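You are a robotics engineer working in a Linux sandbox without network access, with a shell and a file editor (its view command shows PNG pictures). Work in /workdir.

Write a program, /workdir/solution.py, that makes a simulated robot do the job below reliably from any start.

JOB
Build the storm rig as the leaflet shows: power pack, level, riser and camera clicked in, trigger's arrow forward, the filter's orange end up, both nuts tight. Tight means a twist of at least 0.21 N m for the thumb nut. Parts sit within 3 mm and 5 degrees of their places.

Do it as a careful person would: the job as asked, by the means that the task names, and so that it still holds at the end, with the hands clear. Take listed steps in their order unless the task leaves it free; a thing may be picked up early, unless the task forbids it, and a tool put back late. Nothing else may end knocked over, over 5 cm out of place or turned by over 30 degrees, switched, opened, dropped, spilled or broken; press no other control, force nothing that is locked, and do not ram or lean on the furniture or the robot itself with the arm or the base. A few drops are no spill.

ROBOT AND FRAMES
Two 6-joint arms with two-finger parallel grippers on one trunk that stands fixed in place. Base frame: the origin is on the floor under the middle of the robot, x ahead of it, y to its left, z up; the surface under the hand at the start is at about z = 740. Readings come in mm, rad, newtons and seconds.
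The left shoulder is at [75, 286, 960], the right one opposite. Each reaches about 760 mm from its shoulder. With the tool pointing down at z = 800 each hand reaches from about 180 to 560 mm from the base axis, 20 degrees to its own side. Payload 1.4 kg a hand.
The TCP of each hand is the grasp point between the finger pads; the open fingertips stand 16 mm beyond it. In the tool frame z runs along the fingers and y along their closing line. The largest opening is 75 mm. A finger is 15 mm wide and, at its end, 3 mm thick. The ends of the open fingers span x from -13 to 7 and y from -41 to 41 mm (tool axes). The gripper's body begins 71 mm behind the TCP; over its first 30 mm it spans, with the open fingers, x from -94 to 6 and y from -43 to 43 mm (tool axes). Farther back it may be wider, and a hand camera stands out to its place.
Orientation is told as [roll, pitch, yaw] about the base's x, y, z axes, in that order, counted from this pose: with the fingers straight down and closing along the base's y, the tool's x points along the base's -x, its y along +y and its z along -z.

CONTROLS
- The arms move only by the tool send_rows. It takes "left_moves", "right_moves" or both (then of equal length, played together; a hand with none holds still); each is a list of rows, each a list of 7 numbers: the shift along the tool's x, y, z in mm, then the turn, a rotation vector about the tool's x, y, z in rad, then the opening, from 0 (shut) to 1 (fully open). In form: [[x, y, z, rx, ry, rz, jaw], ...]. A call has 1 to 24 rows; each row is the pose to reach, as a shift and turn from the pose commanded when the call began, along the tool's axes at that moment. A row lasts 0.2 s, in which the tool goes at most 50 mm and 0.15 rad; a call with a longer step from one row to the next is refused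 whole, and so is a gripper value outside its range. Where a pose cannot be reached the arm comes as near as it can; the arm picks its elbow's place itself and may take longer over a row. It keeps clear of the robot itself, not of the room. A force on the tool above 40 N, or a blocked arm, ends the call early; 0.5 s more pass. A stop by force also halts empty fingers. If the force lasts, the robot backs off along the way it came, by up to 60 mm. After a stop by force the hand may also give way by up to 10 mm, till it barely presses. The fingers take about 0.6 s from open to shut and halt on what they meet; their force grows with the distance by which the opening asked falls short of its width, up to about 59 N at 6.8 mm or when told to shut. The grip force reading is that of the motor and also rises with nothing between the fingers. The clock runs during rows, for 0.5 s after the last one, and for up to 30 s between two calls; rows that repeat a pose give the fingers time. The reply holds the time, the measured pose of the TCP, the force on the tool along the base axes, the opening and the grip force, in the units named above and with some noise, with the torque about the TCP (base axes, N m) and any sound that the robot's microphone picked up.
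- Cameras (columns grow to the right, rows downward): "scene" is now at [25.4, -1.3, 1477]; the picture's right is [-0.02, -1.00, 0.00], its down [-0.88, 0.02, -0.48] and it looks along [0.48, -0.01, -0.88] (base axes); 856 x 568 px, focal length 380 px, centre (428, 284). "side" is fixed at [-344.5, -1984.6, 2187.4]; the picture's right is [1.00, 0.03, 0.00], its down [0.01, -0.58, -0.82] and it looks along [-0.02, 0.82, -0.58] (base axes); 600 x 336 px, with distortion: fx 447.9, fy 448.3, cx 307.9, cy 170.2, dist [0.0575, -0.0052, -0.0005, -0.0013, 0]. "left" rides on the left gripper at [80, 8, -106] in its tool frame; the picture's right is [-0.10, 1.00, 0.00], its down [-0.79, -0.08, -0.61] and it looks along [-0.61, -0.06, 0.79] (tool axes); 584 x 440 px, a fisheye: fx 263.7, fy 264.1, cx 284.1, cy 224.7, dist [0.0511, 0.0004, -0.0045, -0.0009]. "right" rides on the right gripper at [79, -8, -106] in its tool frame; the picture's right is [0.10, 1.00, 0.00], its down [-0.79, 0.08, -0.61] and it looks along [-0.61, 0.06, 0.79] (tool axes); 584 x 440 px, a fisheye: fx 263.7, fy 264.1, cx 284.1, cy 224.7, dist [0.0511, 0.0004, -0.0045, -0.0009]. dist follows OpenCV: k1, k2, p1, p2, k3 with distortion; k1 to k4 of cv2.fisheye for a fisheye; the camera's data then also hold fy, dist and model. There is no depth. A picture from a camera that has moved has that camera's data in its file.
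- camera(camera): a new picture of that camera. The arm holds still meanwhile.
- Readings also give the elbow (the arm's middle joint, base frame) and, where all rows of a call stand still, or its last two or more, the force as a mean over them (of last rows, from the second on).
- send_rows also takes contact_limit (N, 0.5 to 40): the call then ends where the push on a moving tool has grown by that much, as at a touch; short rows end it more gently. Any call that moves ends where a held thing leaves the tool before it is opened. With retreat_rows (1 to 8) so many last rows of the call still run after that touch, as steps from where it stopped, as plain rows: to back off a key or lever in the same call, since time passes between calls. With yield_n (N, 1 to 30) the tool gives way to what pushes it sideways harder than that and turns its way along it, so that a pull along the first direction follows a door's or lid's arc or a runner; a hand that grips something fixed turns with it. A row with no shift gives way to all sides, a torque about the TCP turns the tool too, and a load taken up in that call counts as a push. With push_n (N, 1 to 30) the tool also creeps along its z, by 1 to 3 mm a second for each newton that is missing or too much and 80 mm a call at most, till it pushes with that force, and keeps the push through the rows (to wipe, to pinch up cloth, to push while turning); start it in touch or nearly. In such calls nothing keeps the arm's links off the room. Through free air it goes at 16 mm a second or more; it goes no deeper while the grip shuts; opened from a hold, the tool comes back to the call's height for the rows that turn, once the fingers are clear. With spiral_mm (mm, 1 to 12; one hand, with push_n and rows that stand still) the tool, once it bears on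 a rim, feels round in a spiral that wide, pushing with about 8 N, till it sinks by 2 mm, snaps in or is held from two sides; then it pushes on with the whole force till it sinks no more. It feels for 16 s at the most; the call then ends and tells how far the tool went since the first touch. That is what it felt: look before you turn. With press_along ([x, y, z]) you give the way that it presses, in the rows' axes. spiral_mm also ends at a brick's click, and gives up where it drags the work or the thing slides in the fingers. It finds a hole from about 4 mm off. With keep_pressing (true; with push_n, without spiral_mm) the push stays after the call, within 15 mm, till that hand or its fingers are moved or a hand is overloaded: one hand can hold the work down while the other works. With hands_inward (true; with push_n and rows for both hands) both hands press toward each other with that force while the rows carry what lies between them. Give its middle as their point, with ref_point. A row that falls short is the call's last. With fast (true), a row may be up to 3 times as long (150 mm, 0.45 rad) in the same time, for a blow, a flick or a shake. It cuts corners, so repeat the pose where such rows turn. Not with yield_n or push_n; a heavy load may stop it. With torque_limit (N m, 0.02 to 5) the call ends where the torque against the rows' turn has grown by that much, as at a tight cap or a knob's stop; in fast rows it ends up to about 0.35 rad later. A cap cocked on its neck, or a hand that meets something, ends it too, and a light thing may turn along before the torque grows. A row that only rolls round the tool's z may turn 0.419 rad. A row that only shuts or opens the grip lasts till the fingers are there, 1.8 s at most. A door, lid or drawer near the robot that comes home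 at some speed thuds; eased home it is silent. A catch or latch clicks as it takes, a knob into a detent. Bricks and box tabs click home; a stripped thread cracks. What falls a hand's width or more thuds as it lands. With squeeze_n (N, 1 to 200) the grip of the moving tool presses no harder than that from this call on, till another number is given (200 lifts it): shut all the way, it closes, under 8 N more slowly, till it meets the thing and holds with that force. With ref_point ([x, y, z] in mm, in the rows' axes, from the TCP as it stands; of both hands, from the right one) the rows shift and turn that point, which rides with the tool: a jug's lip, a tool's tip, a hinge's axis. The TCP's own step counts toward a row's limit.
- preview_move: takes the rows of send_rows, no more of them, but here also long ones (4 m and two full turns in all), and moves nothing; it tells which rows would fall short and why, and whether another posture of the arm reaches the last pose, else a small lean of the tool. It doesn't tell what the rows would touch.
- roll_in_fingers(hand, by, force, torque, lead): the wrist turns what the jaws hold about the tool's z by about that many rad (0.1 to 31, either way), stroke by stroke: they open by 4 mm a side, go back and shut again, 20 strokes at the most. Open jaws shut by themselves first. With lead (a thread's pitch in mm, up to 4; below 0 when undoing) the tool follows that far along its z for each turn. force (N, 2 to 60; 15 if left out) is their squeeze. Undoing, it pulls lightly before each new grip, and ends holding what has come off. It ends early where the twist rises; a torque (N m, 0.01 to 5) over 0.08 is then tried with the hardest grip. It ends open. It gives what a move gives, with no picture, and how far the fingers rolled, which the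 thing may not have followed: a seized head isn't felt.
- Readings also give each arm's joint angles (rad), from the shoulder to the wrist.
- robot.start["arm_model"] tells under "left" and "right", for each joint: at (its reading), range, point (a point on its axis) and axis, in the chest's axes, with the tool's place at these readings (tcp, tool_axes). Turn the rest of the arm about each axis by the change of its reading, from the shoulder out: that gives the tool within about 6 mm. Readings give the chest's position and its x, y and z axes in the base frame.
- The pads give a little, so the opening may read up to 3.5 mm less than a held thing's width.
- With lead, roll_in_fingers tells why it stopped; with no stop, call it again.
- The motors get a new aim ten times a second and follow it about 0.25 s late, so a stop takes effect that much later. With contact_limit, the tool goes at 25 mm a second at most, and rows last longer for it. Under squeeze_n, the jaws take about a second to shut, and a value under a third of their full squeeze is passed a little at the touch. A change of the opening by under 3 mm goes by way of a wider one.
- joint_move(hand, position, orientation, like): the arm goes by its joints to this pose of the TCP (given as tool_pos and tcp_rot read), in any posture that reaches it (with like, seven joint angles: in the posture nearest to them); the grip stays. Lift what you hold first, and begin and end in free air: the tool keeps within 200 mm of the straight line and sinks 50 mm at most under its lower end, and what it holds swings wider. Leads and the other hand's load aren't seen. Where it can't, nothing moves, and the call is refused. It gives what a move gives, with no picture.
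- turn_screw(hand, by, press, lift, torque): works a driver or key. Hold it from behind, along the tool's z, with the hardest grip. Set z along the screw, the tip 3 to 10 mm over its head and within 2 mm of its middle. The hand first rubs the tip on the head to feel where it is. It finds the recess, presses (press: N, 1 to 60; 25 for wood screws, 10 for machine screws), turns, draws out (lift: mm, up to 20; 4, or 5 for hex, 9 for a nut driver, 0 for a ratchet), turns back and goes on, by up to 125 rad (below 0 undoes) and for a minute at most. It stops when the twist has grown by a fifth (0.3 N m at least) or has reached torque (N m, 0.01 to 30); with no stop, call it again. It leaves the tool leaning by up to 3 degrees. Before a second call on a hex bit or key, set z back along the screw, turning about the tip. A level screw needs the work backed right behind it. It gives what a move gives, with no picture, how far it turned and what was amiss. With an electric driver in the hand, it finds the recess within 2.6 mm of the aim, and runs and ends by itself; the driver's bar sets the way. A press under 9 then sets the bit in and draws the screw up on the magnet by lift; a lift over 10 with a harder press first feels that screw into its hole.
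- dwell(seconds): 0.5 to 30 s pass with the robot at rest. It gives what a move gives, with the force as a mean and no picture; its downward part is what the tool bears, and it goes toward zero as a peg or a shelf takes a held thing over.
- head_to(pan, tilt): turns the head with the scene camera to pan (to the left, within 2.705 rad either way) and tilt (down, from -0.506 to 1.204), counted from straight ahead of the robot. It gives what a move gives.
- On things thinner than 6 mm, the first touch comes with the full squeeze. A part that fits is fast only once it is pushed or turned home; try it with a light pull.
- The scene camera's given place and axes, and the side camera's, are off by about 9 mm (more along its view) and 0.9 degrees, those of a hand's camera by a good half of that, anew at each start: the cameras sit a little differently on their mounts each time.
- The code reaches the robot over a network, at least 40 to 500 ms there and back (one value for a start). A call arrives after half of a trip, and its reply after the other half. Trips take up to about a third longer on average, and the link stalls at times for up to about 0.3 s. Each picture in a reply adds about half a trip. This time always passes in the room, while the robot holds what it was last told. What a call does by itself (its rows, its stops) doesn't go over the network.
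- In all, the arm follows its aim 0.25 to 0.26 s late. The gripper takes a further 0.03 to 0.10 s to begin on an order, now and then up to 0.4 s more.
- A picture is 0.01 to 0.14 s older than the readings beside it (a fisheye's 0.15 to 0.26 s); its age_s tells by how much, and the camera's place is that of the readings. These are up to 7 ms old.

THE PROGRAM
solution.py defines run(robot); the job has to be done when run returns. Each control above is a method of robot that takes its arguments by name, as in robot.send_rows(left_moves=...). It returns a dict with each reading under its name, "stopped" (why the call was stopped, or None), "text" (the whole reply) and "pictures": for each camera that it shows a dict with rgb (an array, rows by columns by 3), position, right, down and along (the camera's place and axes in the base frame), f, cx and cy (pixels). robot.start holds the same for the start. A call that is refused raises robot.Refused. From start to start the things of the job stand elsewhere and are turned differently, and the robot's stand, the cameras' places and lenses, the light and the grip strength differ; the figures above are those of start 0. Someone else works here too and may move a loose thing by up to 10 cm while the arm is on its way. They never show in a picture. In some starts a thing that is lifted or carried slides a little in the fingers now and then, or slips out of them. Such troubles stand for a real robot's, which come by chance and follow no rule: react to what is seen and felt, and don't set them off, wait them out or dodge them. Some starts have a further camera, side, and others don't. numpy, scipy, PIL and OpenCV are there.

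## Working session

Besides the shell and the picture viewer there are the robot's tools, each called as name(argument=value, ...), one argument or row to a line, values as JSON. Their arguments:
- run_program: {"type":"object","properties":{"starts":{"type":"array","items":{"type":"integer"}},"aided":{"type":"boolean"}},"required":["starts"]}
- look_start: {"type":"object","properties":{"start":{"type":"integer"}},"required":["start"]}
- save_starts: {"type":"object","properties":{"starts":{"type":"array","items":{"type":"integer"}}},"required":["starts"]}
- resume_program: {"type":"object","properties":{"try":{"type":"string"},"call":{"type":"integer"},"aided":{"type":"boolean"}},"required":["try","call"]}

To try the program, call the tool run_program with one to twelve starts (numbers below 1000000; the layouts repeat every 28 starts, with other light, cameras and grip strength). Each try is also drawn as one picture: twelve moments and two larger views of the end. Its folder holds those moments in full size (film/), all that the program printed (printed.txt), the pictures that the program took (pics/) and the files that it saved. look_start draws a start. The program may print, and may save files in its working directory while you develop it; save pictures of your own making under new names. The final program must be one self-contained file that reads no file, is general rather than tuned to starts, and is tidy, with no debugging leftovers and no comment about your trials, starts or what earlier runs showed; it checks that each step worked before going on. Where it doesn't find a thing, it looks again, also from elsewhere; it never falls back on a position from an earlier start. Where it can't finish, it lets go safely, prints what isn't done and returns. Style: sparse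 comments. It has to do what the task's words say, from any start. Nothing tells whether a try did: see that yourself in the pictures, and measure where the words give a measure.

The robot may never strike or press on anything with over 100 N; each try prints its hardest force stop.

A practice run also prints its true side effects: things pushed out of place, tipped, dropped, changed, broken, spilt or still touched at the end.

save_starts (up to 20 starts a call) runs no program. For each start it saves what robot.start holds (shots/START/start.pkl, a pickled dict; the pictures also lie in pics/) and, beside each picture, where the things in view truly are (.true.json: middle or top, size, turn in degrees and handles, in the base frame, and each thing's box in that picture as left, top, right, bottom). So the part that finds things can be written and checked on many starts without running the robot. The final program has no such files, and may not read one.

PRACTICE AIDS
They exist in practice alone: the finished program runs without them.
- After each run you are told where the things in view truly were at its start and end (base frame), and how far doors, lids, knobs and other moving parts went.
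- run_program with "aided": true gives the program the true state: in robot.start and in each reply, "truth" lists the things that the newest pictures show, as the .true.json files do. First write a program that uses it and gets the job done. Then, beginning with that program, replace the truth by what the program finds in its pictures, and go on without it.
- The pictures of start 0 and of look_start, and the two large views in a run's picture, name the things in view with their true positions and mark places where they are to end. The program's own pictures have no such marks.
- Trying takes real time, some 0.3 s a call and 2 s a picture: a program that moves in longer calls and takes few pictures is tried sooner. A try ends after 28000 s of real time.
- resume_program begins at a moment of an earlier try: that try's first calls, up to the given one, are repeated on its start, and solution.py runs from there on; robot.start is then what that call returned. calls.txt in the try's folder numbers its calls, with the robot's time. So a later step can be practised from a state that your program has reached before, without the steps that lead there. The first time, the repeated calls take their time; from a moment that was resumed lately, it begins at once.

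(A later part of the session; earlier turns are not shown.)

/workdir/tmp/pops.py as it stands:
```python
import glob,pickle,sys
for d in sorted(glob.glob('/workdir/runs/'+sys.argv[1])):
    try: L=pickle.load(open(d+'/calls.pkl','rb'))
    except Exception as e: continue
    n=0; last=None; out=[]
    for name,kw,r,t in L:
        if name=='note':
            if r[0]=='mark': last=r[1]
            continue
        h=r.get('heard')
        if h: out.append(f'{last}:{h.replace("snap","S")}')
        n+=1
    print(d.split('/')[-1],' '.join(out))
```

run_program(
  starts=[118,119,120,123,125,126,127,128,129,130,132,133],
  aided=true,
)

```text
start 118: the program ran to its end; ended at 1593 s after 795 calls; force stops 0; side effects: none; picture: runs/036_start118/film.png
truly, at the start (base frame, mm): ground plate middle [518.0, -23.0, 760.0], turned -115.0 degrees; lightning trigger middle [330.0, -255.0, 755.0], turned 34.0 degrees; filter holder middle [552.0, -481.0, 781.0], turned 0.0 degrees; square dark filter middle [464.0, -380.0, 782.0], turned -90.0 degrees; tall graduated filter middle [505.0, -380.0, 795.0], turned -90.0 degrees; round weight middle [669.0, 264.0, 748.0], turned 43.0 degrees; round weight middle [674.0, 426.0, 748.0], turned 68.0 degrees; roof post middle [555.0, 420.0, 847.0], turned -90.0 degrees; roof post middle [555.0, 350.0, 847.0], turned -90.0 degrees; rain roof middle [413.0, 362.0, 752.0], turned -72.0 degrees; camera riser middle [324.0, -351.0, 766.0], turned -84.0 degrees; power pack middle [593.0, -345.0, 760.0], turned 106.0 degrees; bubble level middle [332.0, -119.0, 750.0], turned 54.0 degrees; silver camera middle [460.0, -259.0, 788.0], turned 9.0 degrees; thumb nut middle [324.0, -174.0, 747.0], turned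 -109.0 degrees; thumb nut middle [350.0, -11.0, 747.0], turned 38.0 degrees
truly, at the end (base frame, mm): ground plate middle [339.0, 41.0, 760.0], turned -88.0 degrees; lightning trigger middle [346.0, 41.0, 901.0], turned -88.0 degrees; filter holder middle [255.0, 39.0, 838.0], turned -89.0 degrees; square dark filter middle [256.0, 39.0, 838.0], turned 91.0 degrees; tall graduated filter middle [247.0, 39.0, 850.0], turned 91.0 degrees; round weight middle [388.0, 134.0, 757.0], turned -64.0 degrees; round weight middle [394.0, -50.0, 757.0], turned -48.0 degrees; roof post middle [316.0, 137.0, 851.0], turned 180.0 degrees; roof post middle [322.0, -57.0, 851.0], turned -180.0 degrees; rain roof middle [319.0, 40.0, 947.0], turned -89.0 degrees; camera riser middle [331.0, 39.0, 775.0], turned -88.0 degrees; power pack middle [397.0, 43.0, 769.0], turned -88.0 degrees; bubble level middle [278.0, -49.0, 759.0], turned -155.0 degrees; silver camera middle [313.0, 40.0, 843.0], turned -89.0 degrees; thumb nut middle [322.0, -57.0, 945.0], turned 154.0 degrees; thumb nut middle [316.0, 137.0, 945.0], turned -139.0 degrees
cpu 121 calls 795 ["('PRINT', 'The storm rig is built.')"]

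start 119: the program ran to its end; ended at 1717 s after 882 calls; force stops 0; side effects: none; picture: runs/036_start119/film.png
truly, at the start (base frame, mm): ground plate middle [456.0, -106.0, 760.0], turned -90.0 degrees; lightning trigger middle [423.0, -471.0, 755.0], turned 146.0 degrees; filter holder middle [352.0, -522.0, 781.0], turned 89.0 degrees; square dark filter middle [514.0, -480.0, 782.0], turned -90.0 degrees; tall graduated filter middle [555.0, -480.0, 795.0], turned -90.0 degrees; round weight middle [619.0, 13.0, 748.0], turned -158.0 degrees; round weight middle [521.0, 352.0, 748.0], turned -175.0 degrees; roof post middle [605.0, 320.0, 847.0], turned -90.0 degrees; roof post middle [605.0, 250.0, 847.0], turned -90.0 degrees; rain roof middle [441.0, 174.0, 752.0], turned 103.0 degrees; camera riser middle [418.0, -309.0, 766.0], turned -50.0 degrees; power pack middle [668.0, -203.0, 760.0], turned 51.0 degrees; bubble level middle [504.0, -283.0, 750.0], turned 36.0 degrees; silver camera middle [645.0, -434.0, 788.0], turned 105.0 degrees; thumb nut middle [625.0, -123.0, 747.0], turned 12.0 degrees; thumb nut middle [313.0, -213.0, 747.0], turned 112.0 degrees
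truly, at the end (base frame, mm): ground plate middle [409.0, -119.0, 760.0], turned -75.0 degrees; lightning trigger middle [416.0, -118.0, 901.0], turned -75.0 degrees; filter holder middle [327.0, -140.0, 838.0], turned -76.0 degrees; square dark filter middle [329.0, -140.0, 838.0], turned 104.0 degrees; tall graduated filter middle [320.0, -141.0, 850.0], turned 104.0 degrees; round weight middle [483.0, -195.0, 757.0], turned -126.0 degrees; round weight middle [436.0, -17.0, 757.0], turned -61.0 degrees; roof post middle [414.0, -218.0, 851.0], turned -167.0 degrees; roof post middle [365.0, -30.0, 851.0], turned -168.0 degrees; rain roof middle [389.0, -125.0, 947.0], turned 105.0 degrees; camera riser middle [402.0, -123.0, 775.0], turned -76.0 degrees; power pack middle [465.0, -105.0, 769.0], turned -76.0 degrees; bubble level middle [369.0, -221.0, 759.0], turned 19.0 degrees; silver camera middle [384.0, -126.0, 843.0], turned -76.0 degrees; thumb nut middle [365.0, -30.0, 945.0], turned -156.0 degrees; thumb nut middle [414.0, -218.0, 945.0], turned -38.0 degrees
cpu 101 calls 882 ["('PRINT', 'The storm rig is built.')"]

start 120: the program ran to its end; ended at 1564 s after 761 calls; force stops 0; side effects: none; picture: runs/036_start120/film.png
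truly, at the start (base frame, mm): ground plate middle [355.0, -50.0, 760.0], turned -90.0 degrees; lightning trigger middle [503.0, -526.0, 755.0], turned -151.0 degrees; filter holder middle [301.0, -458.0, 781.0], turned -92.0 degrees; square dark filter middle [364.0, -430.0, 782.0], turned -90.0 degrees; tall graduated filter middle [405.0, -430.0, 795.0], turned -90.0 degrees; round weight middle [546.0, 243.0, 748.0], turned -28.0 degrees; round weight middle [360.0, 150.0, 748.0], turned 81.0 degrees; roof post middle [455.0, 370.0, 847.0], turned -90.0 degrees; roof post middle [455.0, 300.0, 847.0], turned -90.0 degrees; rain roof middle [279.0, 349.0, 752.0], turned -87.0 degrees; camera riser middle [258.0, -271.0, 766.0], turned -44.0 degrees; power pack middle [518.0, -301.0, 760.0], turned 100.0 degrees; bubble level middle [195.0, -58.0, 750.0], turned 150.0 degrees; silver camera middle [400.0, -279.0, 788.0], turned 26.0 degrees; thumb nut middle [217.0, 51.0, 747.0], turned 173.0 degrees; thumb nut middle [481.0, 42.0, 747.0], turned 0.0 degrees
truly, at the end (base frame, mm): ground plate middle [355.0, -50.0, 760.0], turned -90.0 degrees; lightning trigger middle [362.0, -50.0, 901.0], turned -90.0 degrees; filter holder middle [271.0, -50.0, 838.0], turned -90.0 degrees; square dark filter middle [272.0, -50.0, 838.0], turned 90.0 degrees; tall graduated filter middle [263.0, -50.0, 850.0], turned 90.0 degrees; round weight middle [407.0, 42.0, 757.0], turned -153.0 degrees; round weight middle [407.0, -142.0, 757.0], turned 2.0 degrees; roof post middle [335.0, -147.0, 851.0], turned 178.0 degrees; roof post middle [335.0, 47.0, 851.0], turned -92.0 degrees; rain roof middle [335.0, -51.0, 947.0], turned 90.0 degrees; camera riser middle [347.0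, -52.0, 775.0], turned -90.0 degrees; power pack middle [413.0, -50.0, 769.0], turned -90.0 degrees; bubble level middle [291.0, -138.0, 759.0], turned -120.0 degrees; silver camera middle [329.0, -50.0, 843.0], turned -90.0 degrees; thumb nut middle [335.0, -147.0, 945.0], turned -136.0 degrees; thumb nut middle [335.0, 47.0, 945.0], turned -78.0 degrees
cpu 127 calls 761 ["('PRINT', 'The storm rig is built.')"]

start 123: the program ran to its end; ended at 1706 s after 816 calls; force stops 1, the hardest at 42 N; side effects: none; picture: runs/036_start123/film.png
truly, at the start (base frame, mm): ground plate middle [421.0, -90.0, 760.0], turned -87.0 degrees; lightning trigger middle [276.0, -405.0, 755.0], turned 147.0 degrees; filter holder middle [322.0, -495.0, 781.0], turned -55.0 degrees; square dark filter middle [414.0, -480.0, 782.0], turned -90.0 degrees; tall graduated filter middle [455.0, -480.0, 795.0], turned -90.0 degrees; round weight middle [621.0, 128.0, 748.0], turned -52.0 degrees; round weight middle [474.0, 126.0, 748.0], turned 139.0 degrees; roof post middle [505.0, 320.0, 847.0], turned -90.0 degrees; roof post middle [505.0, 250.0, 847.0], turned -90.0 degrees; rain roof middle [357.0, 314.0, 752.0], turned 104.0 degrees; camera riser middle [270.0, -299.0, 766.0], turned 57.0 degrees; power pack middle [574.0, -88.0, 760.0], turned 175.0 degrees; bubble level middle [627.0, -244.0, 750.0], turned -145.0 degrees; silver camera middle [408.0, -327.0, 788.0], turned 42.0 degrees; thumb nut middle [273.0, 28.0, 747.0], turned -113.0 degrees; thumb nut middle [268.0, -133.0, 747.0], turned 70.0 degrees
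truly, at the end (base frame, mm): ground plate middle [359.0, -38.0, 760.0], turned -75.0 degrees; lightning trigger middle [366.0, -36.0, 901.0], turned -75.0 degrees; filter holder middle [278.0, -59.0, 838.0], turned -76.0 degrees; square dark filter middle [279.0, -58.0, 838.0], turned 104.0 degrees; tall graduated filter middle [270.0, -60.0, 850.0], turned 104.0 degrees; round weight middle [432.0, -114.0, 757.0], turned -37.0 degrees; round weight middle [386.0, 64.0, 757.0], turned 105.0 degrees; roof post middle [364.0, -137.0, 851.0], turned -167.0 degrees; roof post middle [315.0, 51.0, 851.0], turned -167.0 degrees; rain roof middle [339.0, -43.0, 947.0], turned 105.0 degrees; camera riser middle [352.0, -42.0, 775.0], turned -75.0 degrees; power pack middle [415.0, -23.0, 769.0], turned -75.0 degrees; bubble level middle [319.0, -139.0, 759.0], turned -74.0 degrees; silver camera middle [334.0, -44.0, 843.0], turned -76.0 degrees; thumb nut middle [364.0, -137.0, 945.0], turned 35.0 degrees; thumb nut middle [315.0, 51.0, 945.0], turned -75.0 degrees
cpu 124 calls 816 ["('PRINT', 'The storm rig is built.')"]

start 125: the program ran to its end; ended at 1457 s after 720 calls; force stops 0; side effects: none; picture: runs/036_start125/film.png
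truly, at the start (base frame, mm): ground plate middle [451.0, -112.0, 760.0], turned -91.0 degrees; lightning trigger middle [365.0, -369.0, 755.0], turned -58.0 degrees; filter holder middle [389.0, -455.0, 781.0], turned -139.0 degrees; square dark filter middle [464.0, -480.0, 782.0], turned -90.0 degrees; tall graduated filter middle [505.0, -480.0, 795.0], turned -90.0 degrees; round weight middle [407.0, 414.0, 748.0], turned 121.0 degrees; round weight middle [624.0, -47.0, 748.0], turned -72.0 degrees; roof post middle [555.0, 320.0, 847.0], turned -90.0 degrees; roof post middle [555.0, 250.0, 847.0], turned -90.0 degrees; rain roof middle [377.0, 155.0, 752.0], turned -10.0 degrees; camera riser middle [307.0, -270.0, 766.0], turned -114.0 degrees; power pack middle [625.0, -363.0, 760.0], turned -27.0 degrees; bubble level middle [348.0, -531.0, 750.0], turned -22.0 degrees; silver camera middle [482.0, -331.0, 788.0], turned -102.0 degrees; thumb nut middle [325.0, -95.0, 747.0], turned 170.0 degrees; thumb nut middle [281.0, -394.0, 747.0], turned -18.0 degrees
truly, at the end (base frame, mm): ground plate middle [341.0, -43.0, 760.0], turned -91.0 degrees; lightning trigger middle [349.0, -43.0, 901.0], turned -91.0 degrees; filter holder middle [258.0, -41.0, 838.0], turned -91.0 degrees; square dark filter middle [259.0, -42.0, 838.0], turned 89.0 degrees; tall graduated filter middle [250.0, -41.0, 850.0], turned 89.0 degrees; round weight middle [394.0, 49.0, 757.0], turned 87.0 degrees; round weight middle [393.0, -135.0, 757.0], turned -67.0 degrees; roof post middle [323.0, 55.0, 851.0], turned 177.0 degrees; roof post middle [321.0, -140.0, 851.0], turned 178.0 degrees; rain roof middle [321.0, -43.0, 947.0], turned -90.0 degrees; camera riser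 middle [333.0, -45.0, 775.0], turned -90.0 degrees; power pack middle [399.0, -43.0, 769.0], turned -91.0 degrees; bubble level middle [276.0, -130.0, 759.0], turned -176.0 degrees; silver camera middle [315.0, -42.0, 843.0], turned -91.0 degrees; thumb nut middle [323.0, 55.0, 945.0], turned 24.0 degrees; thumb nut middle [321.0, -140.0, 945.0], turned -160.0 degrees
cpu 115 calls 720 ["('PRINT', 'The storm rig is built.')"]

start 126: the program ran to its end; ended at 1974 s after 859 calls; force stops 0; side effects: none; picture: runs/036_start126/film.png
truly, at the start (base frame, mm): ground plate middle [456.0, -131.0, 760.0], turned -93.0 degrees; lightning trigger middle [302.0, -371.0, 755.0], turned 46.0 degrees; filter holder middle [423.0, -609.0, 781.0], turned -17.0 degrees; square dark filter middle [464.0, -530.0, 782.0], turned -90.0 degrees; tall graduated filter middle [505.0, -530.0, 795.0], turned -90.0 degrees; round weight middle [673.0, 289.0, 748.0], turned 141.0 degrees; round weight middle [727.0, 177.0, 748.0], turned -172.0 degrees; roof post middle [555.0, 270.0, 847.0], turned -90.0 degrees; roof post middle [555.0, 200.0, 847.0], turned -90.0 degrees; rain roof middle [388.0, 281.0, 752.0], turned 10.0 degrees; camera riser middle [362.0, -503.0, 766.0], turned -120.0 degrees; power pack middle [618.0, -87.0, 760.0], turned 63.0 degrees; bubble level middle [288.0, -250.0, 750.0], turned -106.0 degrees; silver camera middle [452.0, -387.0, 788.0], turned 177.0 degrees; thumb nut middle [404.0, 134.0, 747.0], turned -25.0 degrees; thumb nut middle [287.0, -193.0, 747.0], turned -179.0 degrees
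truly, at the end (base frame, mm): ground plate middle [361.0, -55.0, 760.0], turned -74.0 degrees; lightning trigger middle [368.0, -52.0, 901.0], turned -73.0 degrees; filter holder middle [280.0, -78.0, 838.0], turned -74.0 degrees; square dark filter middle [281.0, -77.0, 838.0], turned 106.0 degrees; tall graduated filter middle [272.0, -79.0, 850.0], turned 106.0 degrees; round weight middle [384.0, 48.0, 757.0], turned -142.0 degrees; round weight middle [436.0, -129.0, 757.0], turned -171.0 degrees; roof post middle [314.0, 33.0, 851.0], turned -166.0 degrees; roof post middle [368.0, -154.0, 851.0], turned -165.0 degrees; rain roof middle [341.0, -62.0, 947.0], turned -74.0 degrees; camera riser middle [353.0, -59.0, 775.0], turned -74.0 degrees; power pack middle [416.0, -39.0, 769.0], turned -74.0 degrees; bubble level middle [324.0, -157.0, 759.0], turned -111.0 degrees; silver camera middle [336.0, -62.0, 843.0], turned -74.0 degrees; thumb nut middle [314.0, 33.0, 945.0], turned 125.0 degrees; thumb nut middle [368.0, -154.0, 945.0], turned 80.0 degrees
cpu 169 calls 859 ["('PRINT', 'The storm rig is built.')"]

start 127: the program ran to its end; ended at 1925 s after 952 calls; force stops 0; side effects: none; picture: runs/036_start127/film.png
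truly, at the start (base frame, mm): ground plate middle [455.0, -100.0, 760.0], turned -90.0 degrees; lightning trigger middle [308.0, -349.0, 755.0], turned -61.0 degrees; filter holder middle [569.0, -434.0, 781.0], turned -40.0 degrees; square dark filter middle [464.0, -480.0, 782.0], turned -90.0 degrees; tall graduated filter middle [505.0, -480.0, 795.0], turned -90.0 degrees; round weight middle [561.0, 421.0, 748.0], turned 33.0 degrees; round weight middle [630.0, -148.0, 748.0], turned 116.0 degrees; roof post middle [555.0, 320.0, 847.0], turned -90.0 degrees; roof post middle [555.0, 250.0, 847.0], turned -90.0 degrees; rain roof middle [420.0, 197.0, 752.0], turned 106.0 degrees; camera riser middle [389.0, -529.0, 766.0], turned -146.0 degrees; power pack middle [627.0, 43.0, 760.0], turned -164.0 degrees; bubble level middle [308.0, -113.0, 750.0], turned 72.0 degrees; silver camera middle [418.0, -356.0, 788.0], turned 96.0 degrees; thumb nut middle [305.0, -270.0, 747.0], turned 97.0 degrees; thumb nut middle [307.0, 11.0, 747.0], turned -53.0 degrees
truly, at the end (base frame, mm): ground plate middle [341.0, -114.0, 760.0], turned -90.0 degrees; lightning trigger middle [349.0, -114.0, 901.0], turned -88.0 degrees; filter holder middle [257.0, -115.0, 838.0], turned -89.0 degrees; square dark filter middle [258.0, -115.0, 838.0], turned 91.0 degrees; tall graduated filter middle [250.0, -115.0, 850.0], turned 91.0 degrees; round weight middle [392.0, -22.0, 757.0], turned -44.0 degrees; round weight middle [394.0, -206.0, 757.0], turned 31.0 degrees; roof post middle [322.0, -211.0, 851.0], turned 179.0 degrees; roof post middle [320.0, -18.0, 851.0], turned 178.0 degrees; rain roof middle [320.0, -115.0, 947.0], turned 91.0 degrees; camera riser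 middle [333.0, -116.0, 775.0], turned -89.0 degrees; power pack middle [399.0, -114.0, 769.0], turned -89.0 degrees; bubble level middle [278.0, -203.0, 759.0], turned -59.0 degrees; silver camera middle [315.0, -115.0, 843.0], turned -89.0 degrees; thumb nut middle [322.0, -211.0, 945.0], turned 141.0 degrees; thumb nut middle [320.0, -18.0, 945.0], turned 81.0 degrees
cpu 127 calls 952 ["('PRINT', 'The storm rig is built.')"]

start 128: the program ran to its end; ended at 1485 s after 726 calls; force stops 0; side effects: none; picture: runs/036_start128/film.png
truly, at the start (base frame, mm): ground plate middle [359.0, -117.0, 760.0], turned -90.0 degrees; lightning trigger middle [505.0, -459.0, 755.0], turned 55.0 degrees; filter holder middle [357.0, -587.0, 781.0], turned 4.0 degrees; square dark filter middle [364.0, -480.0, 782.0], turned -90.0 degrees; tall graduated filter middle [405.0, -480.0, 795.0], turned -90.0 degrees; round weight middle [448.0, 172.0, 748.0], turned -117.0 degrees; round weight middle [506.0, 76.0, 748.0], turned 159.0 degrees; roof post middle [455.0, 320.0, 847.0], turned -90.0 degrees; roof post middle [455.0, 250.0, 847.0], turned -90.0 degrees; rain roof middle [281.0, 266.0, 752.0], turned 76.0 degrees; camera riser middle [476.0, -364.0, 766.0], turned -41.0 degrees; power pack middle [514.0, -23.0, 760.0], turned -108.0 degrees; bubble level middle [230.0, -207.0, 750.0], turned -31.0 degrees; silver camera middle [304.0, -329.0, 788.0], turned 11.0 degrees; thumb nut middle [207.0, -136.0, 747.0], turned -41.0 degrees; thumb nut middle [523.0, -209.0, 747.0], turned 64.0 degrees
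truly, at the end (base frame, mm): ground plate middle [346.0, -50.0, 760.0], turned -77.0 degrees; lightning trigger middle [354.0, -48.0, 901.0], turned -77.0 degrees; filter holder middle [264.0, -69.0, 838.0], turned -77.0 degrees; square dark filter middle [266.0, -69.0, 838.0], turned 103.0 degrees; tall graduated filter middle [257.0, -71.0, 850.0], turned 103.0 degrees; round weight middle [376.0, 52.0, 757.0], turned -89.0 degrees; round weight middle [417.0, -127.0, 757.0], turned 178.0 degrees; roof post middle [304.0, 40.0, 851.0], turned -169.0 degrees; roof post middle [349.0, -149.0, 851.0], turned -168.0 degrees; rain roof middle [326.0, -55.0, 947.0], turned -76.0 degrees; camera riser middle [339.0, -53.0, 775.0], turned -77.0 degrees; power pack middle [402.0, -36.0, 769.0], turned -77.0 degrees; bubble level middle [304.0, -150.0, 759.0], turned -80.0 degrees; silver camera middle [321.0, -56.0, 843.0], turned -77.0 degrees; thumb nut middle [349.0, -149.0, 945.0], turned -60.0 degrees; thumb nut middle [304.0, 40.0, 945.0], turned -137.0 degrees
cpu 100 calls 726 ["('PRINT', 'The storm rig is built.')"]

start 129: the program ran to its end; ended at 1638 s after 813 calls; force stops 0; side effects: none; picture: runs/036_start129/film.png
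truly, at the start (base frame, mm): ground plate middle [463.0, -132.0, 760.0], turned -98.0 degrees; lightning trigger middle [362.0, -385.0, 755.0], turned 22.0 degrees; filter holder middle [698.0, -578.0, 781.0], turned -67.0 degrees; square dark filter middle [514.0, -530.0, 782.0], turned -90.0 degrees; tall graduated filter middle [555.0, -530.0, 795.0], turned -90.0 degrees; round weight middle [656.0, -65.0, 748.0], turned -161.0 degrees; round weight middle [611.0, 63.0, 748.0], turned 27.0 degrees; roof post middle [605.0, 270.0, 847.0], turned -90.0 degrees; roof post middle [605.0, 200.0, 847.0], turned -90.0 degrees; rain roof middle [480.0, 274.0, 752.0], turned -97.0 degrees; camera riser middle [435.0, -566.0, 766.0], turned 177.0 degrees; power pack middle [654.0, -306.0, 760.0], turned -7.0 degrees; bubble level middle [408.0, -457.0, 750.0], turned -166.0 degrees; silver camera middle [510.0, -372.0, 788.0], turned 85.0 degrees; thumb nut middle [441.0, 63.0, 747.0], turned 176.0 degrees; thumb nut middle [328.0, -129.0, 747.0], turned 103.0 degrees
truly, at the end (base frame, mm): ground plate middle [396.0, -9.0, 760.0], turned -91.0 degrees; lightning trigger middle [404.0, -9.0, 901.0], turned -91.0 degrees; filter holder middle [313.0, -7.0, 838.0], turned -91.0 degrees; square dark filter middle [314.0, -7.0, 838.0], turned 89.0 degrees; tall graduated filter middle [305.0, -7.0, 850.0], turned 89.0 degrees; round weight middle [447.0, -102.0, 757.0], turned -77.0 degrees; round weight middle [450.0, 82.0, 757.0], turned -57.0 degrees; roof post middle [375.0, -106.0, 851.0], turned 177.0 degrees; roof post middle [378.0, 88.0, 851.0], turned 177.0 degrees; rain roof middle [376.0, -9.0, 947.0], turned 89.0 degrees; camera riser middle [388.0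, -11.0, 775.0], turned -91.0 degrees; power pack middle [454.0, -10.0, 769.0], turned -91.0 degrees; bubble level middle [331.0, -96.0, 759.0], turned -48.0 degrees; silver camera middle [370.0, -9.0, 843.0], turned -91.0 degrees; thumb nut middle [379.0, 88.0, 945.0], turned 15.0 degrees; thumb nut middle [375.0, -106.0, 945.0], turned 81.0 degrees
cpu 135 calls 813 ["('PRINT', 'The storm rig is built.')"]

start 130: the program ran to its end; ended at 1771 s after 763 calls; force stops 0; side effects: none; picture: runs/036_start130/film.png
truly, at the start (base frame, mm): ground plate middle [401.0, -171.0, 760.0], turned -67.0 degrees; lightning trigger middle [518.0, -430.0, 755.0], turned 4.0 degrees; filter holder middle [368.0, -619.0, 781.0], turned 11.0 degrees; square dark filter middle [414.0, -530.0, 782.0], turned -90.0 degrees; tall graduated filter middle [455.0, -530.0, 795.0], turned -90.0 degrees; round weight middle [603.0, -146.0, 748.0], turned -169.0 degrees; round weight middle [612.0, 230.0, 748.0], turned -165.0 degrees; roof post middle [505.0, 270.0, 847.0], turned -90.0 degrees; roof post middle [505.0, 200.0, 847.0], turned -90.0 degrees; rain roof middle [355.0, 223.0, 752.0], turned -2.0 degrees; camera riser middle [282.0, -377.0, 766.0], turned 47.0 degrees; power pack middle [604.0, -278.0, 760.0], turned 160.0 degrees; bubble level middle [285.0, 65.0, 750.0], turned 165.0 degrees; silver camera middle [413.0, -415.0, 788.0], turned -9.0 degrees; thumb nut middle [540.0, 65.0, 747.0], turned 172.0 degrees; thumb nut middle [345.0, 71.0, 747.0], turned -20.0 degrees
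truly, at the end (base frame, mm): ground plate middle [335.0, -118.0, 760.0], turned -76.0 degrees; lightning trigger middle [342.0, -116.0, 901.0], turned -76.0 degrees; filter holder middle [254.0, -138.0, 838.0], turned -76.0 degrees; square dark filter middle [255.0, -137.0, 838.0], turned 104.0 degrees; tall graduated filter middle [246.0, -140.0, 850.0], turned 104.0 degrees; round weight middle [407.0, -195.0, 757.0], turned -92.0 degrees; round weight middle [363.0, -16.0, 757.0], turned -70.0 degrees; roof post middle [339.0, -217.0, 851.0], turned -168.0 degrees; roof post middle [292.0, -29.0, 851.0], turned -168.0 degrees; rain roof middle [315.0, -123.0, 947.0], turned 104.0 degrees; camera riser middle [328.0, -122.0, 775.0], turned -76.0 degrees; power pack middle [391.0, -104.0, 769.0], turned -76.0 degrees; bubble level middle [294.0, -219.0, 759.0], turned 130.0 degrees; silver camera middle [310.0, -124.0, 843.0], turned -76.0 degrees; thumb nut middle [292.0, -29.0, 945.0], turned 118.0 degrees; thumb nut middle [339.0, -217.0, 945.0], turned 73.0 degrees
cpu 163 calls 763 ["('PRINT', 'The storm rig is built.')"]

start 132: the program ran to its end; ended at 1768 s after 897 calls; force stops 0; side effects: none; picture: runs/036_start132/film.png
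truly, at the start (base frame, mm): ground plate middle [405.0, 0.0, 760.0], turned -90.0 degrees; lightning trigger middle [624.0, -148.0, 755.0], turned 80.0 degrees; filter holder middle [387.0, -513.0, 781.0], turned 41.0 degrees; square dark filter middle [414.0, -380.0, 782.0], turned -90.0 degrees; tall graduated filter middle [455.0, -380.0, 795.0], turned -90.0 degrees; round weight middle [719.0, 203.0, 748.0], turned -7.0 degrees; round weight middle [559.0, 110.0, 748.0], turned 173.0 degrees; roof post middle [505.0, 420.0, 847.0], turned -90.0 degrees; roof post middle [505.0, 350.0, 847.0], turned -90.0 degrees; rain roof middle [339.0, 290.0, 752.0], turned -106.0 degrees; camera riser middle [413.0, -225.0, 766.0], turned 133.0 degrees; power pack middle [564.0, -29.0, 760.0], turned 48.0 degrees; bubble level middle [256.0, -158.0, 750.0], turned 36.0 degrees; silver camera middle [559.0, -271.0, 788.0], turned 169.0 degrees; thumb nut middle [272.0, 85.0, 747.0], turned 84.0 degrees; thumb nut middle [242.0, -33.0, 747.0], turned 38.0 degrees
truly, at the end (base frame, mm): ground plate middle [363.0, -31.0, 760.0], turned -104.0 degrees; lightning trigger middle [371.0, -34.0, 901.0], turned -104.0 degrees; filter holder middle [282.0, -11.0, 838.0], turned -104.0 degrees; square dark filter middle [283.0, -11.0, 838.0], turned 76.0 degrees; tall graduated filter middle [274.0, -9.0, 850.0], turned 76.0 degrees; round weight middle [391.0, -133.0, 757.0], turned 15.0 degrees; round weight middle [437.0, 45.0, 757.0], turned 66.0 degrees; roof post middle [320.0, -120.0, 851.0], turned -106.0 degrees; roof post middle [367.0, 67.0, 851.0], turned -106.0 degrees; rain roof middle [343.0, -26.0, 947.0], turned 76.0 degrees; camera riser middle [355.0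, -31.0, 775.0], turned -104.0 degrees; power pack middle [420.0, -46.0, 769.0], turned -104.0 degrees; bubble level middle [280.0, -101.0, 759.0], turned 53.0 degrees; silver camera middle [338.0, -25.0, 843.0], turned -104.0 degrees; thumb nut middle [367.0, 67.0, 945.0], turned -68.0 degrees; thumb nut middle [320.0, -120.0, 945.0], turned 148.0 degrees
cpu 118 calls 897 ["('PRINT', 'The storm rig is built.')"]

start 133: the program ran to its end; ended at 2264 s after 971 calls; force stops 0; side effects: none; picture: runs/036_start133/film.png
truly, at the start (base frame, mm): ground plate middle [359.0, -130.0, 760.0], turned -92.0 degrees; lightning trigger middle [201.0, -315.0, 755.0], turned -31.0 degrees; filter holder middle [241.0, -569.0, 781.0], turned -96.0 degrees; square dark filter middle [364.0, -530.0, 782.0], turned -90.0 degrees; tall graduated filter middle [405.0, -530.0, 795.0], turned -90.0 degrees; round weight middle [644.0, 190.0, 748.0], turned -95.0 degrees; round weight middle [475.0, 55.0, 748.0], turned -105.0 degrees; roof post middle [455.0, 270.0, 847.0], turned -90.0 degrees; roof post middle [455.0, 200.0, 847.0], turned -90.0 degrees; rain roof middle [299.0, 221.0, 752.0], turned -107.0 degrees; camera riser middle [333.0, -334.0, 766.0], turned 180.0 degrees; power pack middle [513.0, -67.0, 760.0], turned 143.0 degrees; bubble level middle [261.0, -339.0, 750.0], turned 91.0 degrees; silver camera middle [492.0, -378.0, 788.0], turned 156.0 degrees; thumb nut middle [236.0, 13.0, 747.0], turned -68.0 degrees; thumb nut middle [226.0, -170.0, 747.0], turned 111.0 degrees
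truly, at the end (base frame, mm): ground plate middle [339.0, -121.0, 760.0], turned -74.0 degrees; lightning trigger middle [346.0, -120.0, 901.0], turned -73.0 degrees; filter holder middle [258.0, -145.0, 838.0], turned -74.0 degrees; square dark filter middle [259.0, -144.0, 838.0], turned 106.0 degrees; tall graduated filter middle [251.0, -147.0, 850.0], turned 106.0 degrees; round weight middle [414.0, -196.0, 757.0], turned -141.0 degrees; round weight middle [363.0, -18.0, 757.0], turned -27.0 degrees; roof post middle [346.0, -220.0, 851.0], turned -166.0 degrees; roof post middle [293.0, -34.0, 851.0], turned -166.0 degrees; rain roof middle [319.0, -127.0, 947.0], turned -73.0 degrees; camera riser middle [331.0, -126.0, 775.0], turned -74.0 degrees; power pack middle [394.0, -106.0, 769.0], turned -74.0 degrees; bubble level middle [301.0, -224.0, 759.0], turned -154.0 degrees; silver camera middle [314.0, -129.0, 843.0], turned -74.0 degrees; thumb nut middle [293.0, -34.0, 945.0], turned -71.0 degrees; thumb nut middle [346.0, -220.0, 945.0], turned -24.0 degrees
cpu 236 calls 971 ["('PRINT', 'The storm rig is built.')"]
```

```bash
cd /workdir; python tmp/sd.py '036_*' 1 | cut -c1-900; python tmp/pops.py '036_*'
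```

```text
== 036_start118 aside-nut 41!thumb nut does not stand as expected. aside-nut levelr0[1] packr50[2] weighl38[2] drag-weigh weighl47[12] >0 weighr0[2] riserr0[1] camerr0[1] >0 camerr10[1] triggr10[2] holder20[2] >0 holder10[2] darkr10[2] gradr20[1] postl20[0] postl30[0] 470witness(-0,0,-1,0,1,1) roofl20[0] nutr0[1] nutl0[1] 795!The storm rig is built.
== 036_start119 aside-nut levelr0[1] packr44[2] >0 packr10[0] weighl0[2] weighr44[4] riserr0[1] camerr12[2] triggr30[1] holder0[1] darkr20[2] gradr30[2] postl60[7] postl38[1] roofl38[1] nutr0[1] nutr30[8] >0 nutr0[2] 882!The storm rig is built.
== 036_start120 aside-nut levelr12[1] packr41[14] 81!power pack does not stand as expected. aside-camer packr44[11] >0 packr0[0] weighl0[1] weighr20[2] riserr0[1] >0 riserr0[1] camerr12[4] triggr10[0] holder0[3] darkr10[2] gradr10[1] postl30[1] postl10[0] roofl20[0] nutl0[1] >0 443!thumb nut slipped out of fingers. nutl0[4] >0 nutr0[1] nutl0[3] 761!The storm rig is built.
== 036_start123 aside-nut levelr50[2] >0 104slid(-2,0,0,0,0,0) 106!right hand met something on its way. >62 110slid(1,0,0,0,-0,0) 117!bubble level did not stay as it was set down. levelr49[15] >0 levelr0[1] packr30[1] weighl0[1] weighl38[2] riserr12[2] camerr0[0] triggr20[2] holder0[2] darkr10[2] gradr20[1] postl30[0] postl20[0] roofl20[0] nutr0[1] nutl0[1] 816!The storm rig is built.
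== 036_start125 aside-roof aside-nut levelr0[1] packr23[11] 113!power pack does not stand as expected. packr21[13] >0 packr0[0] weighl0[1] weighr38[2] riserr0[1] camerr10[1] triggr10[0] holder10[1] darkr10[2] gradr20[1] postl30[0] postl20[0] roofl20[0] nutr0[1] nutl0[1] 720!The storm rig is built.
== 036_start126 aside-nut levelr0[1] packr44[2] >0 packr12[1] weighl44[3] drag-weigh 212!left arm fell short of its way. drag-weigh weighl30[4] riserr0[1] camerr0[1] triggr0[0] >0 triggr10[0] holder10[1] >0 holder10[1] darkr10[2] gradr20[1] postl30[1] postl20[0] 503witness(0,0,-0,-0,-0,0) roofl20[0] nutl0[1] >0 nutr0[1] nutl0[2] 859!The storm rig is built.
== 036_start127 aside-nut aside-level aside-nut levell20[2] packr44[2] >0 151slid(-1,0,0,0,0,0) packr0[0] weighl0[2] weighr38[2] riserr10[1] camerr12[0] triggr10[0] holder20[2] >0 holder10[1] darkr10[1] gradr10[1] 420witness(-6,1,0,-2,-3,-1) 438witness(3,0,0,-1,-0,-0) 465!tall graduated filter did not go home. 499witness(-2,0,-0,-1,-1,-0) 516witness(1,-0,-4,3,4,0) 529!tall graduated filter did not go home. gradr10[1] postl38[2] postl30[0] 628witness(-1,0,0,0,0,1) roofl30[0] nutr0[1] nutl0[1] >0 nutr0[1] 952!The storm rig is built.
== 036_start128 aside-nut levelr0[1] packr50[2] weighl10[2] weighl30[2] riserr0[2] camerr0[0] triggr0[0] >0 triggr10[0] holder12[4] darkr10[2] gradr10[1] postl30[1] postl10[0] roofl20[0] nutl0[2] >0 nutr0[2] nutr38[8] >0 nutl0[1] 726!The storm rig is built.
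== 036_start129 aside-nut 85!ground plate slipped out of fingers. levelr0[1] 100!ground plate does not stand as expected. levelr0[1] packr30[3] >0 packr10[0] weighl30[2] weighr38[3] riserr10[1] camerr10[1] triggr0[0] >0 triggr20[0] holder64[12] >0 holder10[2] darkr20[2] gradr38[2] postl30[1] roofl30[0] nutr0[1] nutl0[4] 813!The storm rig is built.
== 036_start130 levelr0[1] packr38[1] 83!power pack slipped out of fingers. packr44[4] weighl30[2] weighr38[2] riserr0[1] 182!camera riser does not stand as expected. riserr12[3] camerr0[0] triggr10[1] holder0[2] darkr10[2] gradr10[1] postl38[1] postl20[0] 400witness(-2,-0,-1,0,0,2) roofl0[0] >0 roofl30[0] nutr0[1] nutl0[2] 763!The storm rig is built.
== 036_start132 aside-nut 84!right arm fell short of its way. aside-nut 100!right arm fell short of its way. aside-nut levell10[1] packr30[1] >0 packr0[0] weighl20[2] weighl44[4] riserr0[1] camerr10[1] triggr44[2] >0 triggr10[0] holder10[1] darkr10[1] gradr10[1] postl30[0] postl20[0] roofl30[1] nutr0[1] nutl0[1] 686!thumb nut does not stand as expected. nutl0[4] 897!The storm rig is built.
== 036_start133 aside-nutX aside-nut levelr0[1] aside-nut packr30[1] weighl0[1] weighl38[2] riserr0[1] camerr0[1] triggr27[9] >0 triggr10[0] holder0[1] darkr2[1] gradr10[1] postl38[1] 412witness(6,-0,11,1,-2,-2) 453!roof post is not in its seat. postr21[1] 490!roof post does not stand as expected. postl38[1] drag-post 558!roof post has not moved as expected. postr48[9] 583PASSl 602witness(0,0,0,0,-0,3) roofl30[1] 624!rain roof slipped out of fingers. roofr38[1] nutr0[1] nutl0[1] 814!thumb nut does not stand as expected. nutl0[4] >0 nutr0[1] 971!The storm rig is built.
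036_start118 0:S 1:S 4:S 5:S
036_start119 0:S 1:S 4:S 5:S
036_start120 0:S 1:S 4:S 5:S
036_start123 0:S 1:S 4:S 5:S
036_start125 0:S 1:S 4:S 5:S
036_start126 0:S 1:S 4:S 5:S
036_start127 0:S 1:S 4:S 5:S
036_start128 0:S 1:S 4:S 5:S
036_start129 0:S 1:S 4:S 5:S
036_start130 0:S 1:S 4:S 5:S
036_start132 0:S 1:S 4:S 5:S
036_start133 0:S 1:S 4:S 5:S
```

View /workdir/runs/036_start133/film.png

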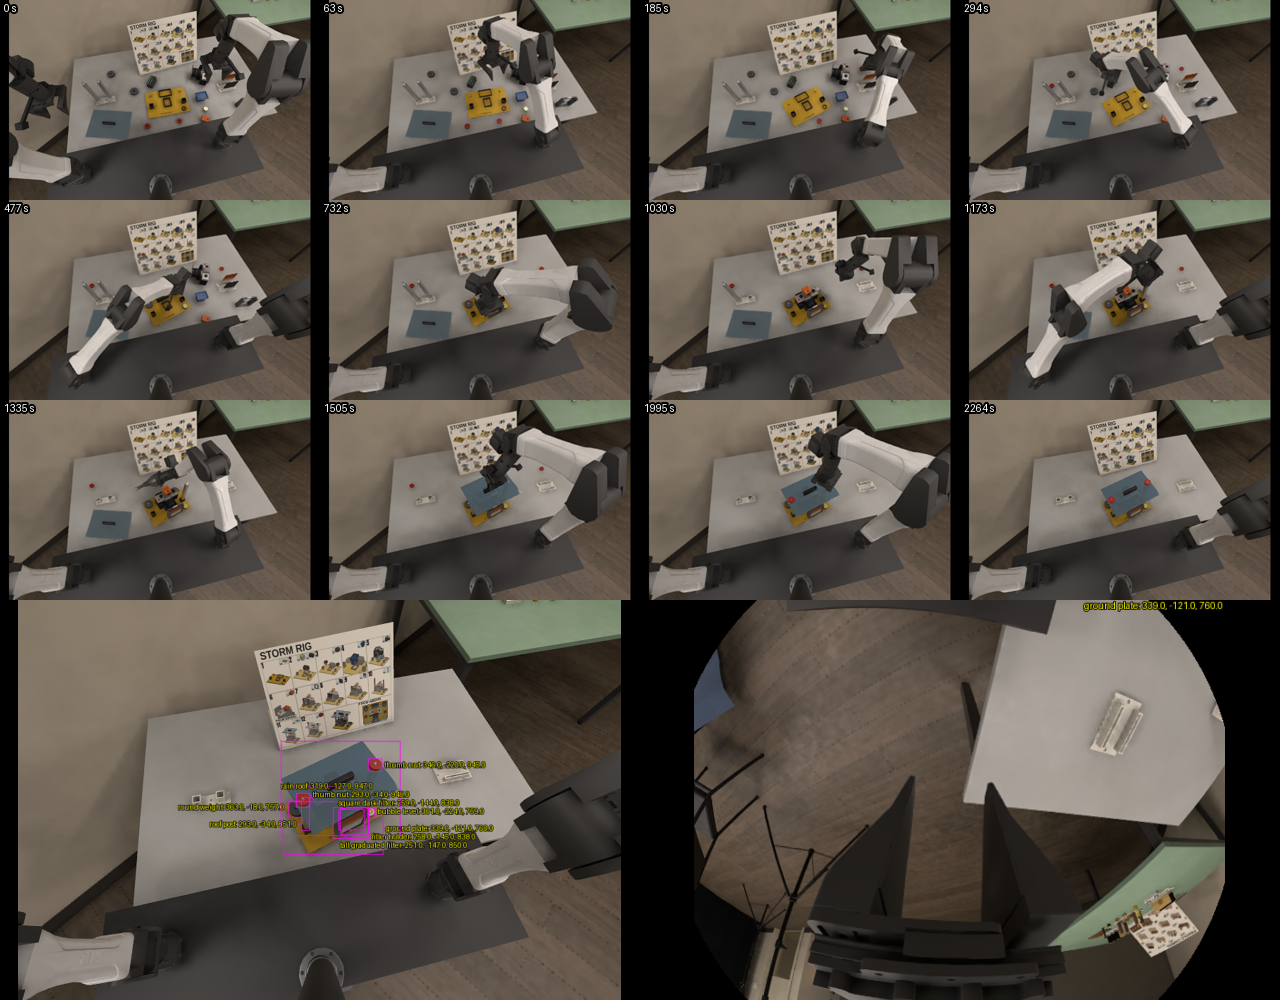

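```bash
cd /workdir && python show.py 036_start127 2 396 560 | grep -v "^[0-9]* look\|survey" | cut -c1-130 | grep -v "contact_limit': 16" | head -120
```

```text
== 036_start127
396 r 7 {'contact_limit': 14} [505.4 -482.2 846.5] F [-1. 1. 0.] w 19.7 
397 r 3 {'contact_limit': 14} [504.8 -484.3 845.7] F [0. -0. 1.] w 19.7 
410 aimed [-0. -0.6 85.5]
411 r 16 {'contact_limit': 6} [248.6 -111.3 979.7] F [-1. -1. -0.] w 1.1 stopped in row 5 (right hand): touch
411 lowered [-0.2 -0. 78.5]
412 r 6 {'push_n': 8, 'spiral_mm': 3} [247.5 -111.7 977.7] F [1. 0. 8.] w 1.1 the right tool went since the first touch: [-0.3, -0
412 spiral [-1.7 -1.1 76.4]
413 seen [-1.7 -0.6 76.9]
420 held filt0.66/18
420 witness [-6. 0.5 0.3 -2.4 -2.6 -0.8]
429 aimed [-0.8 0.8 85.5]
430 r 16 {'contact_limit': 6} [248.8 -117.9 978.5] F [-2. -2. 1.] w 1.1 stopped in row 5 (right hand): touch
430 lowered [1. -0.5 77.9]
431 r 6 {'push_n': 8, 'spiral_mm': 3} [247.3 -117.9 977.6] F [1. 1. 10.] w 1.1 the right tool went since the first touch: [-0.8, -
431 spiral [1.5 -1. 77. ]
432 seen [1.9 -0.2 77.3]
438 held filt0.76/4
438 witness [3.3 0.1 0.3 -1. -0.3 -0.2]
447 aimed [-0.9 -0.1 86.2]
448 r 16 {'contact_limit': 6} [249.3 -114.7 978.2] F [-1. -1. -1.] w 1.1 stopped in row 6 (right hand): touch
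448 lowered [0. 0.2 76.7]
449 r 6 {'push_n': 8, 'spiral_mm': 3} [250.3 -116.3 976.7] F [0. 4. 11.] w 1.1 the right tool went since the first touch: [0.6, -0
449 spiral [2.4 1.2 75.2]
450 seen [1.7 1.3 75.7]
460 aimed [-0.9 0. 85.3]
461 r 16 {'contact_limit': 6} [248.5 -113.9 978.2] F [-1. -1. -0.] w 1.1 stopped in row 6 (right hand): touch
461 lowered [-0.3 -0.1 76.8]
462 r 6 {'push_n': 8, 'spiral_mm': 3} [250.5 -115. 976.7] F [-1. 2. 9.] w 1.1 the right tool went since the first touch: [1.1, 0.0
462 spiral [1.2 1.9 75.3]
463 seen [0.3 1.4 75.7]
465 trace 
465 PRINT Setback: the tall graduated filter did not go home.
474 aimed [-0.9 0.2 86. ]
475 r 22 {'contact_limit': 6} [249.1 -114.4 978.3] F [-1. -2. 0.] w 1.1 stopped in row 6 (right hand): touch
475 lowered [0. 0.2 77.1]
476 r 6 {'push_n': 8, 'spiral_mm': 3} [249.7 -116.8 977.1] F [0. 2. 10.] w 1.1 the right tool went since the first touch: [0.2, -1
476 spiral [2.3 1.3 75.8]
477 seen [1. 1. 76.4]
488 aimed [-1.1 -0.3 86.4]
490 r 16 {'contact_limit': 6} [248.2 -116.1 977.9] F [-2. -2. 1.] w 1.1 stopped in row 5 (right hand): touch
490 lowered [1.8 -2. 76.6]
491 r 6 {'push_n': 8, 'spiral_mm': 3} [248.6 -116.2 976.5] F [-1. 4. 12.] w 1.1 the right tool went since the first touch: [0.4, 0
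491 spiral [3.5 -1.1 75.2]
492 seen [2.9 -1.1 75.6]
499 held filt0.57/4
499 witness [-1.5 0.4 -0.2 -1. -1.3 -0.1]
506 aimed [0.9 -0.2 86.2]
507 r 16 {'contact_limit': 6} [248.7 -117.5 978. ] F [-0. -1. 0.] w 1.1 stopped in row 6 (right hand): touch
507 lowered [1.6 -0.7 77. ]
508 r 6 {'push_n': 8, 'spiral_mm': 3} [247.2 -116.2 976.4] F [-3. -2. 9.] w 1.1 the right tool went since the first touch: [-1.0, 
508 spiral [0.1 -0.9 75.4]
509 seen [-0.1 -0.7 75.7]
516 held filt0.72/29
516 witness [1.4 -0.1 -4.2 3.1 3.6 0.1]
525 aimed [-0.1 -0.5 85.8]
526 r 16 {'contact_limit': 6} [249.7 -113.3 979.9] F [-1. -2. 0.] w 1.1 stopped in row 4 (right hand): touch
526 lowered [-0.9 0.9 82.3]
527 r 6 {'push_n': 8, 'spiral_mm': 3} [247.2 -113.1 979.1] F [1. 1. 10.] w 1.1 the right tool went since the first touch: [-1.4, -
527 spiral [-1.6 0.4 81.6]
528 seen [-1.6 1.3 82.2]
529 trace 
529 PRINT Setback: the tall graduated filter did not go home.
542 aimed [1.4 2.1 24. ]
546 r 10 {'contact_limit': 6} [501.3 -482.5 844.9] F [-1. 1. 2.] w 1.1 
546 lowered [0.1 -0.8 0.7]
547 r 8 {'push_n': 6} [501.3 -482.7 843.9] F [-0. 0. 7.] w 1.1 
548 seen [0.8 -1.6 0.4]
551 left [-0. -0.2 0. ] None True
551 step 9 tall graduated filter right 10.0 1.1 False
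557 r 7 {'contact_limit': 14} [501.9 -483.5 846. ] F [0. 0. 0.] w 19.9 
```

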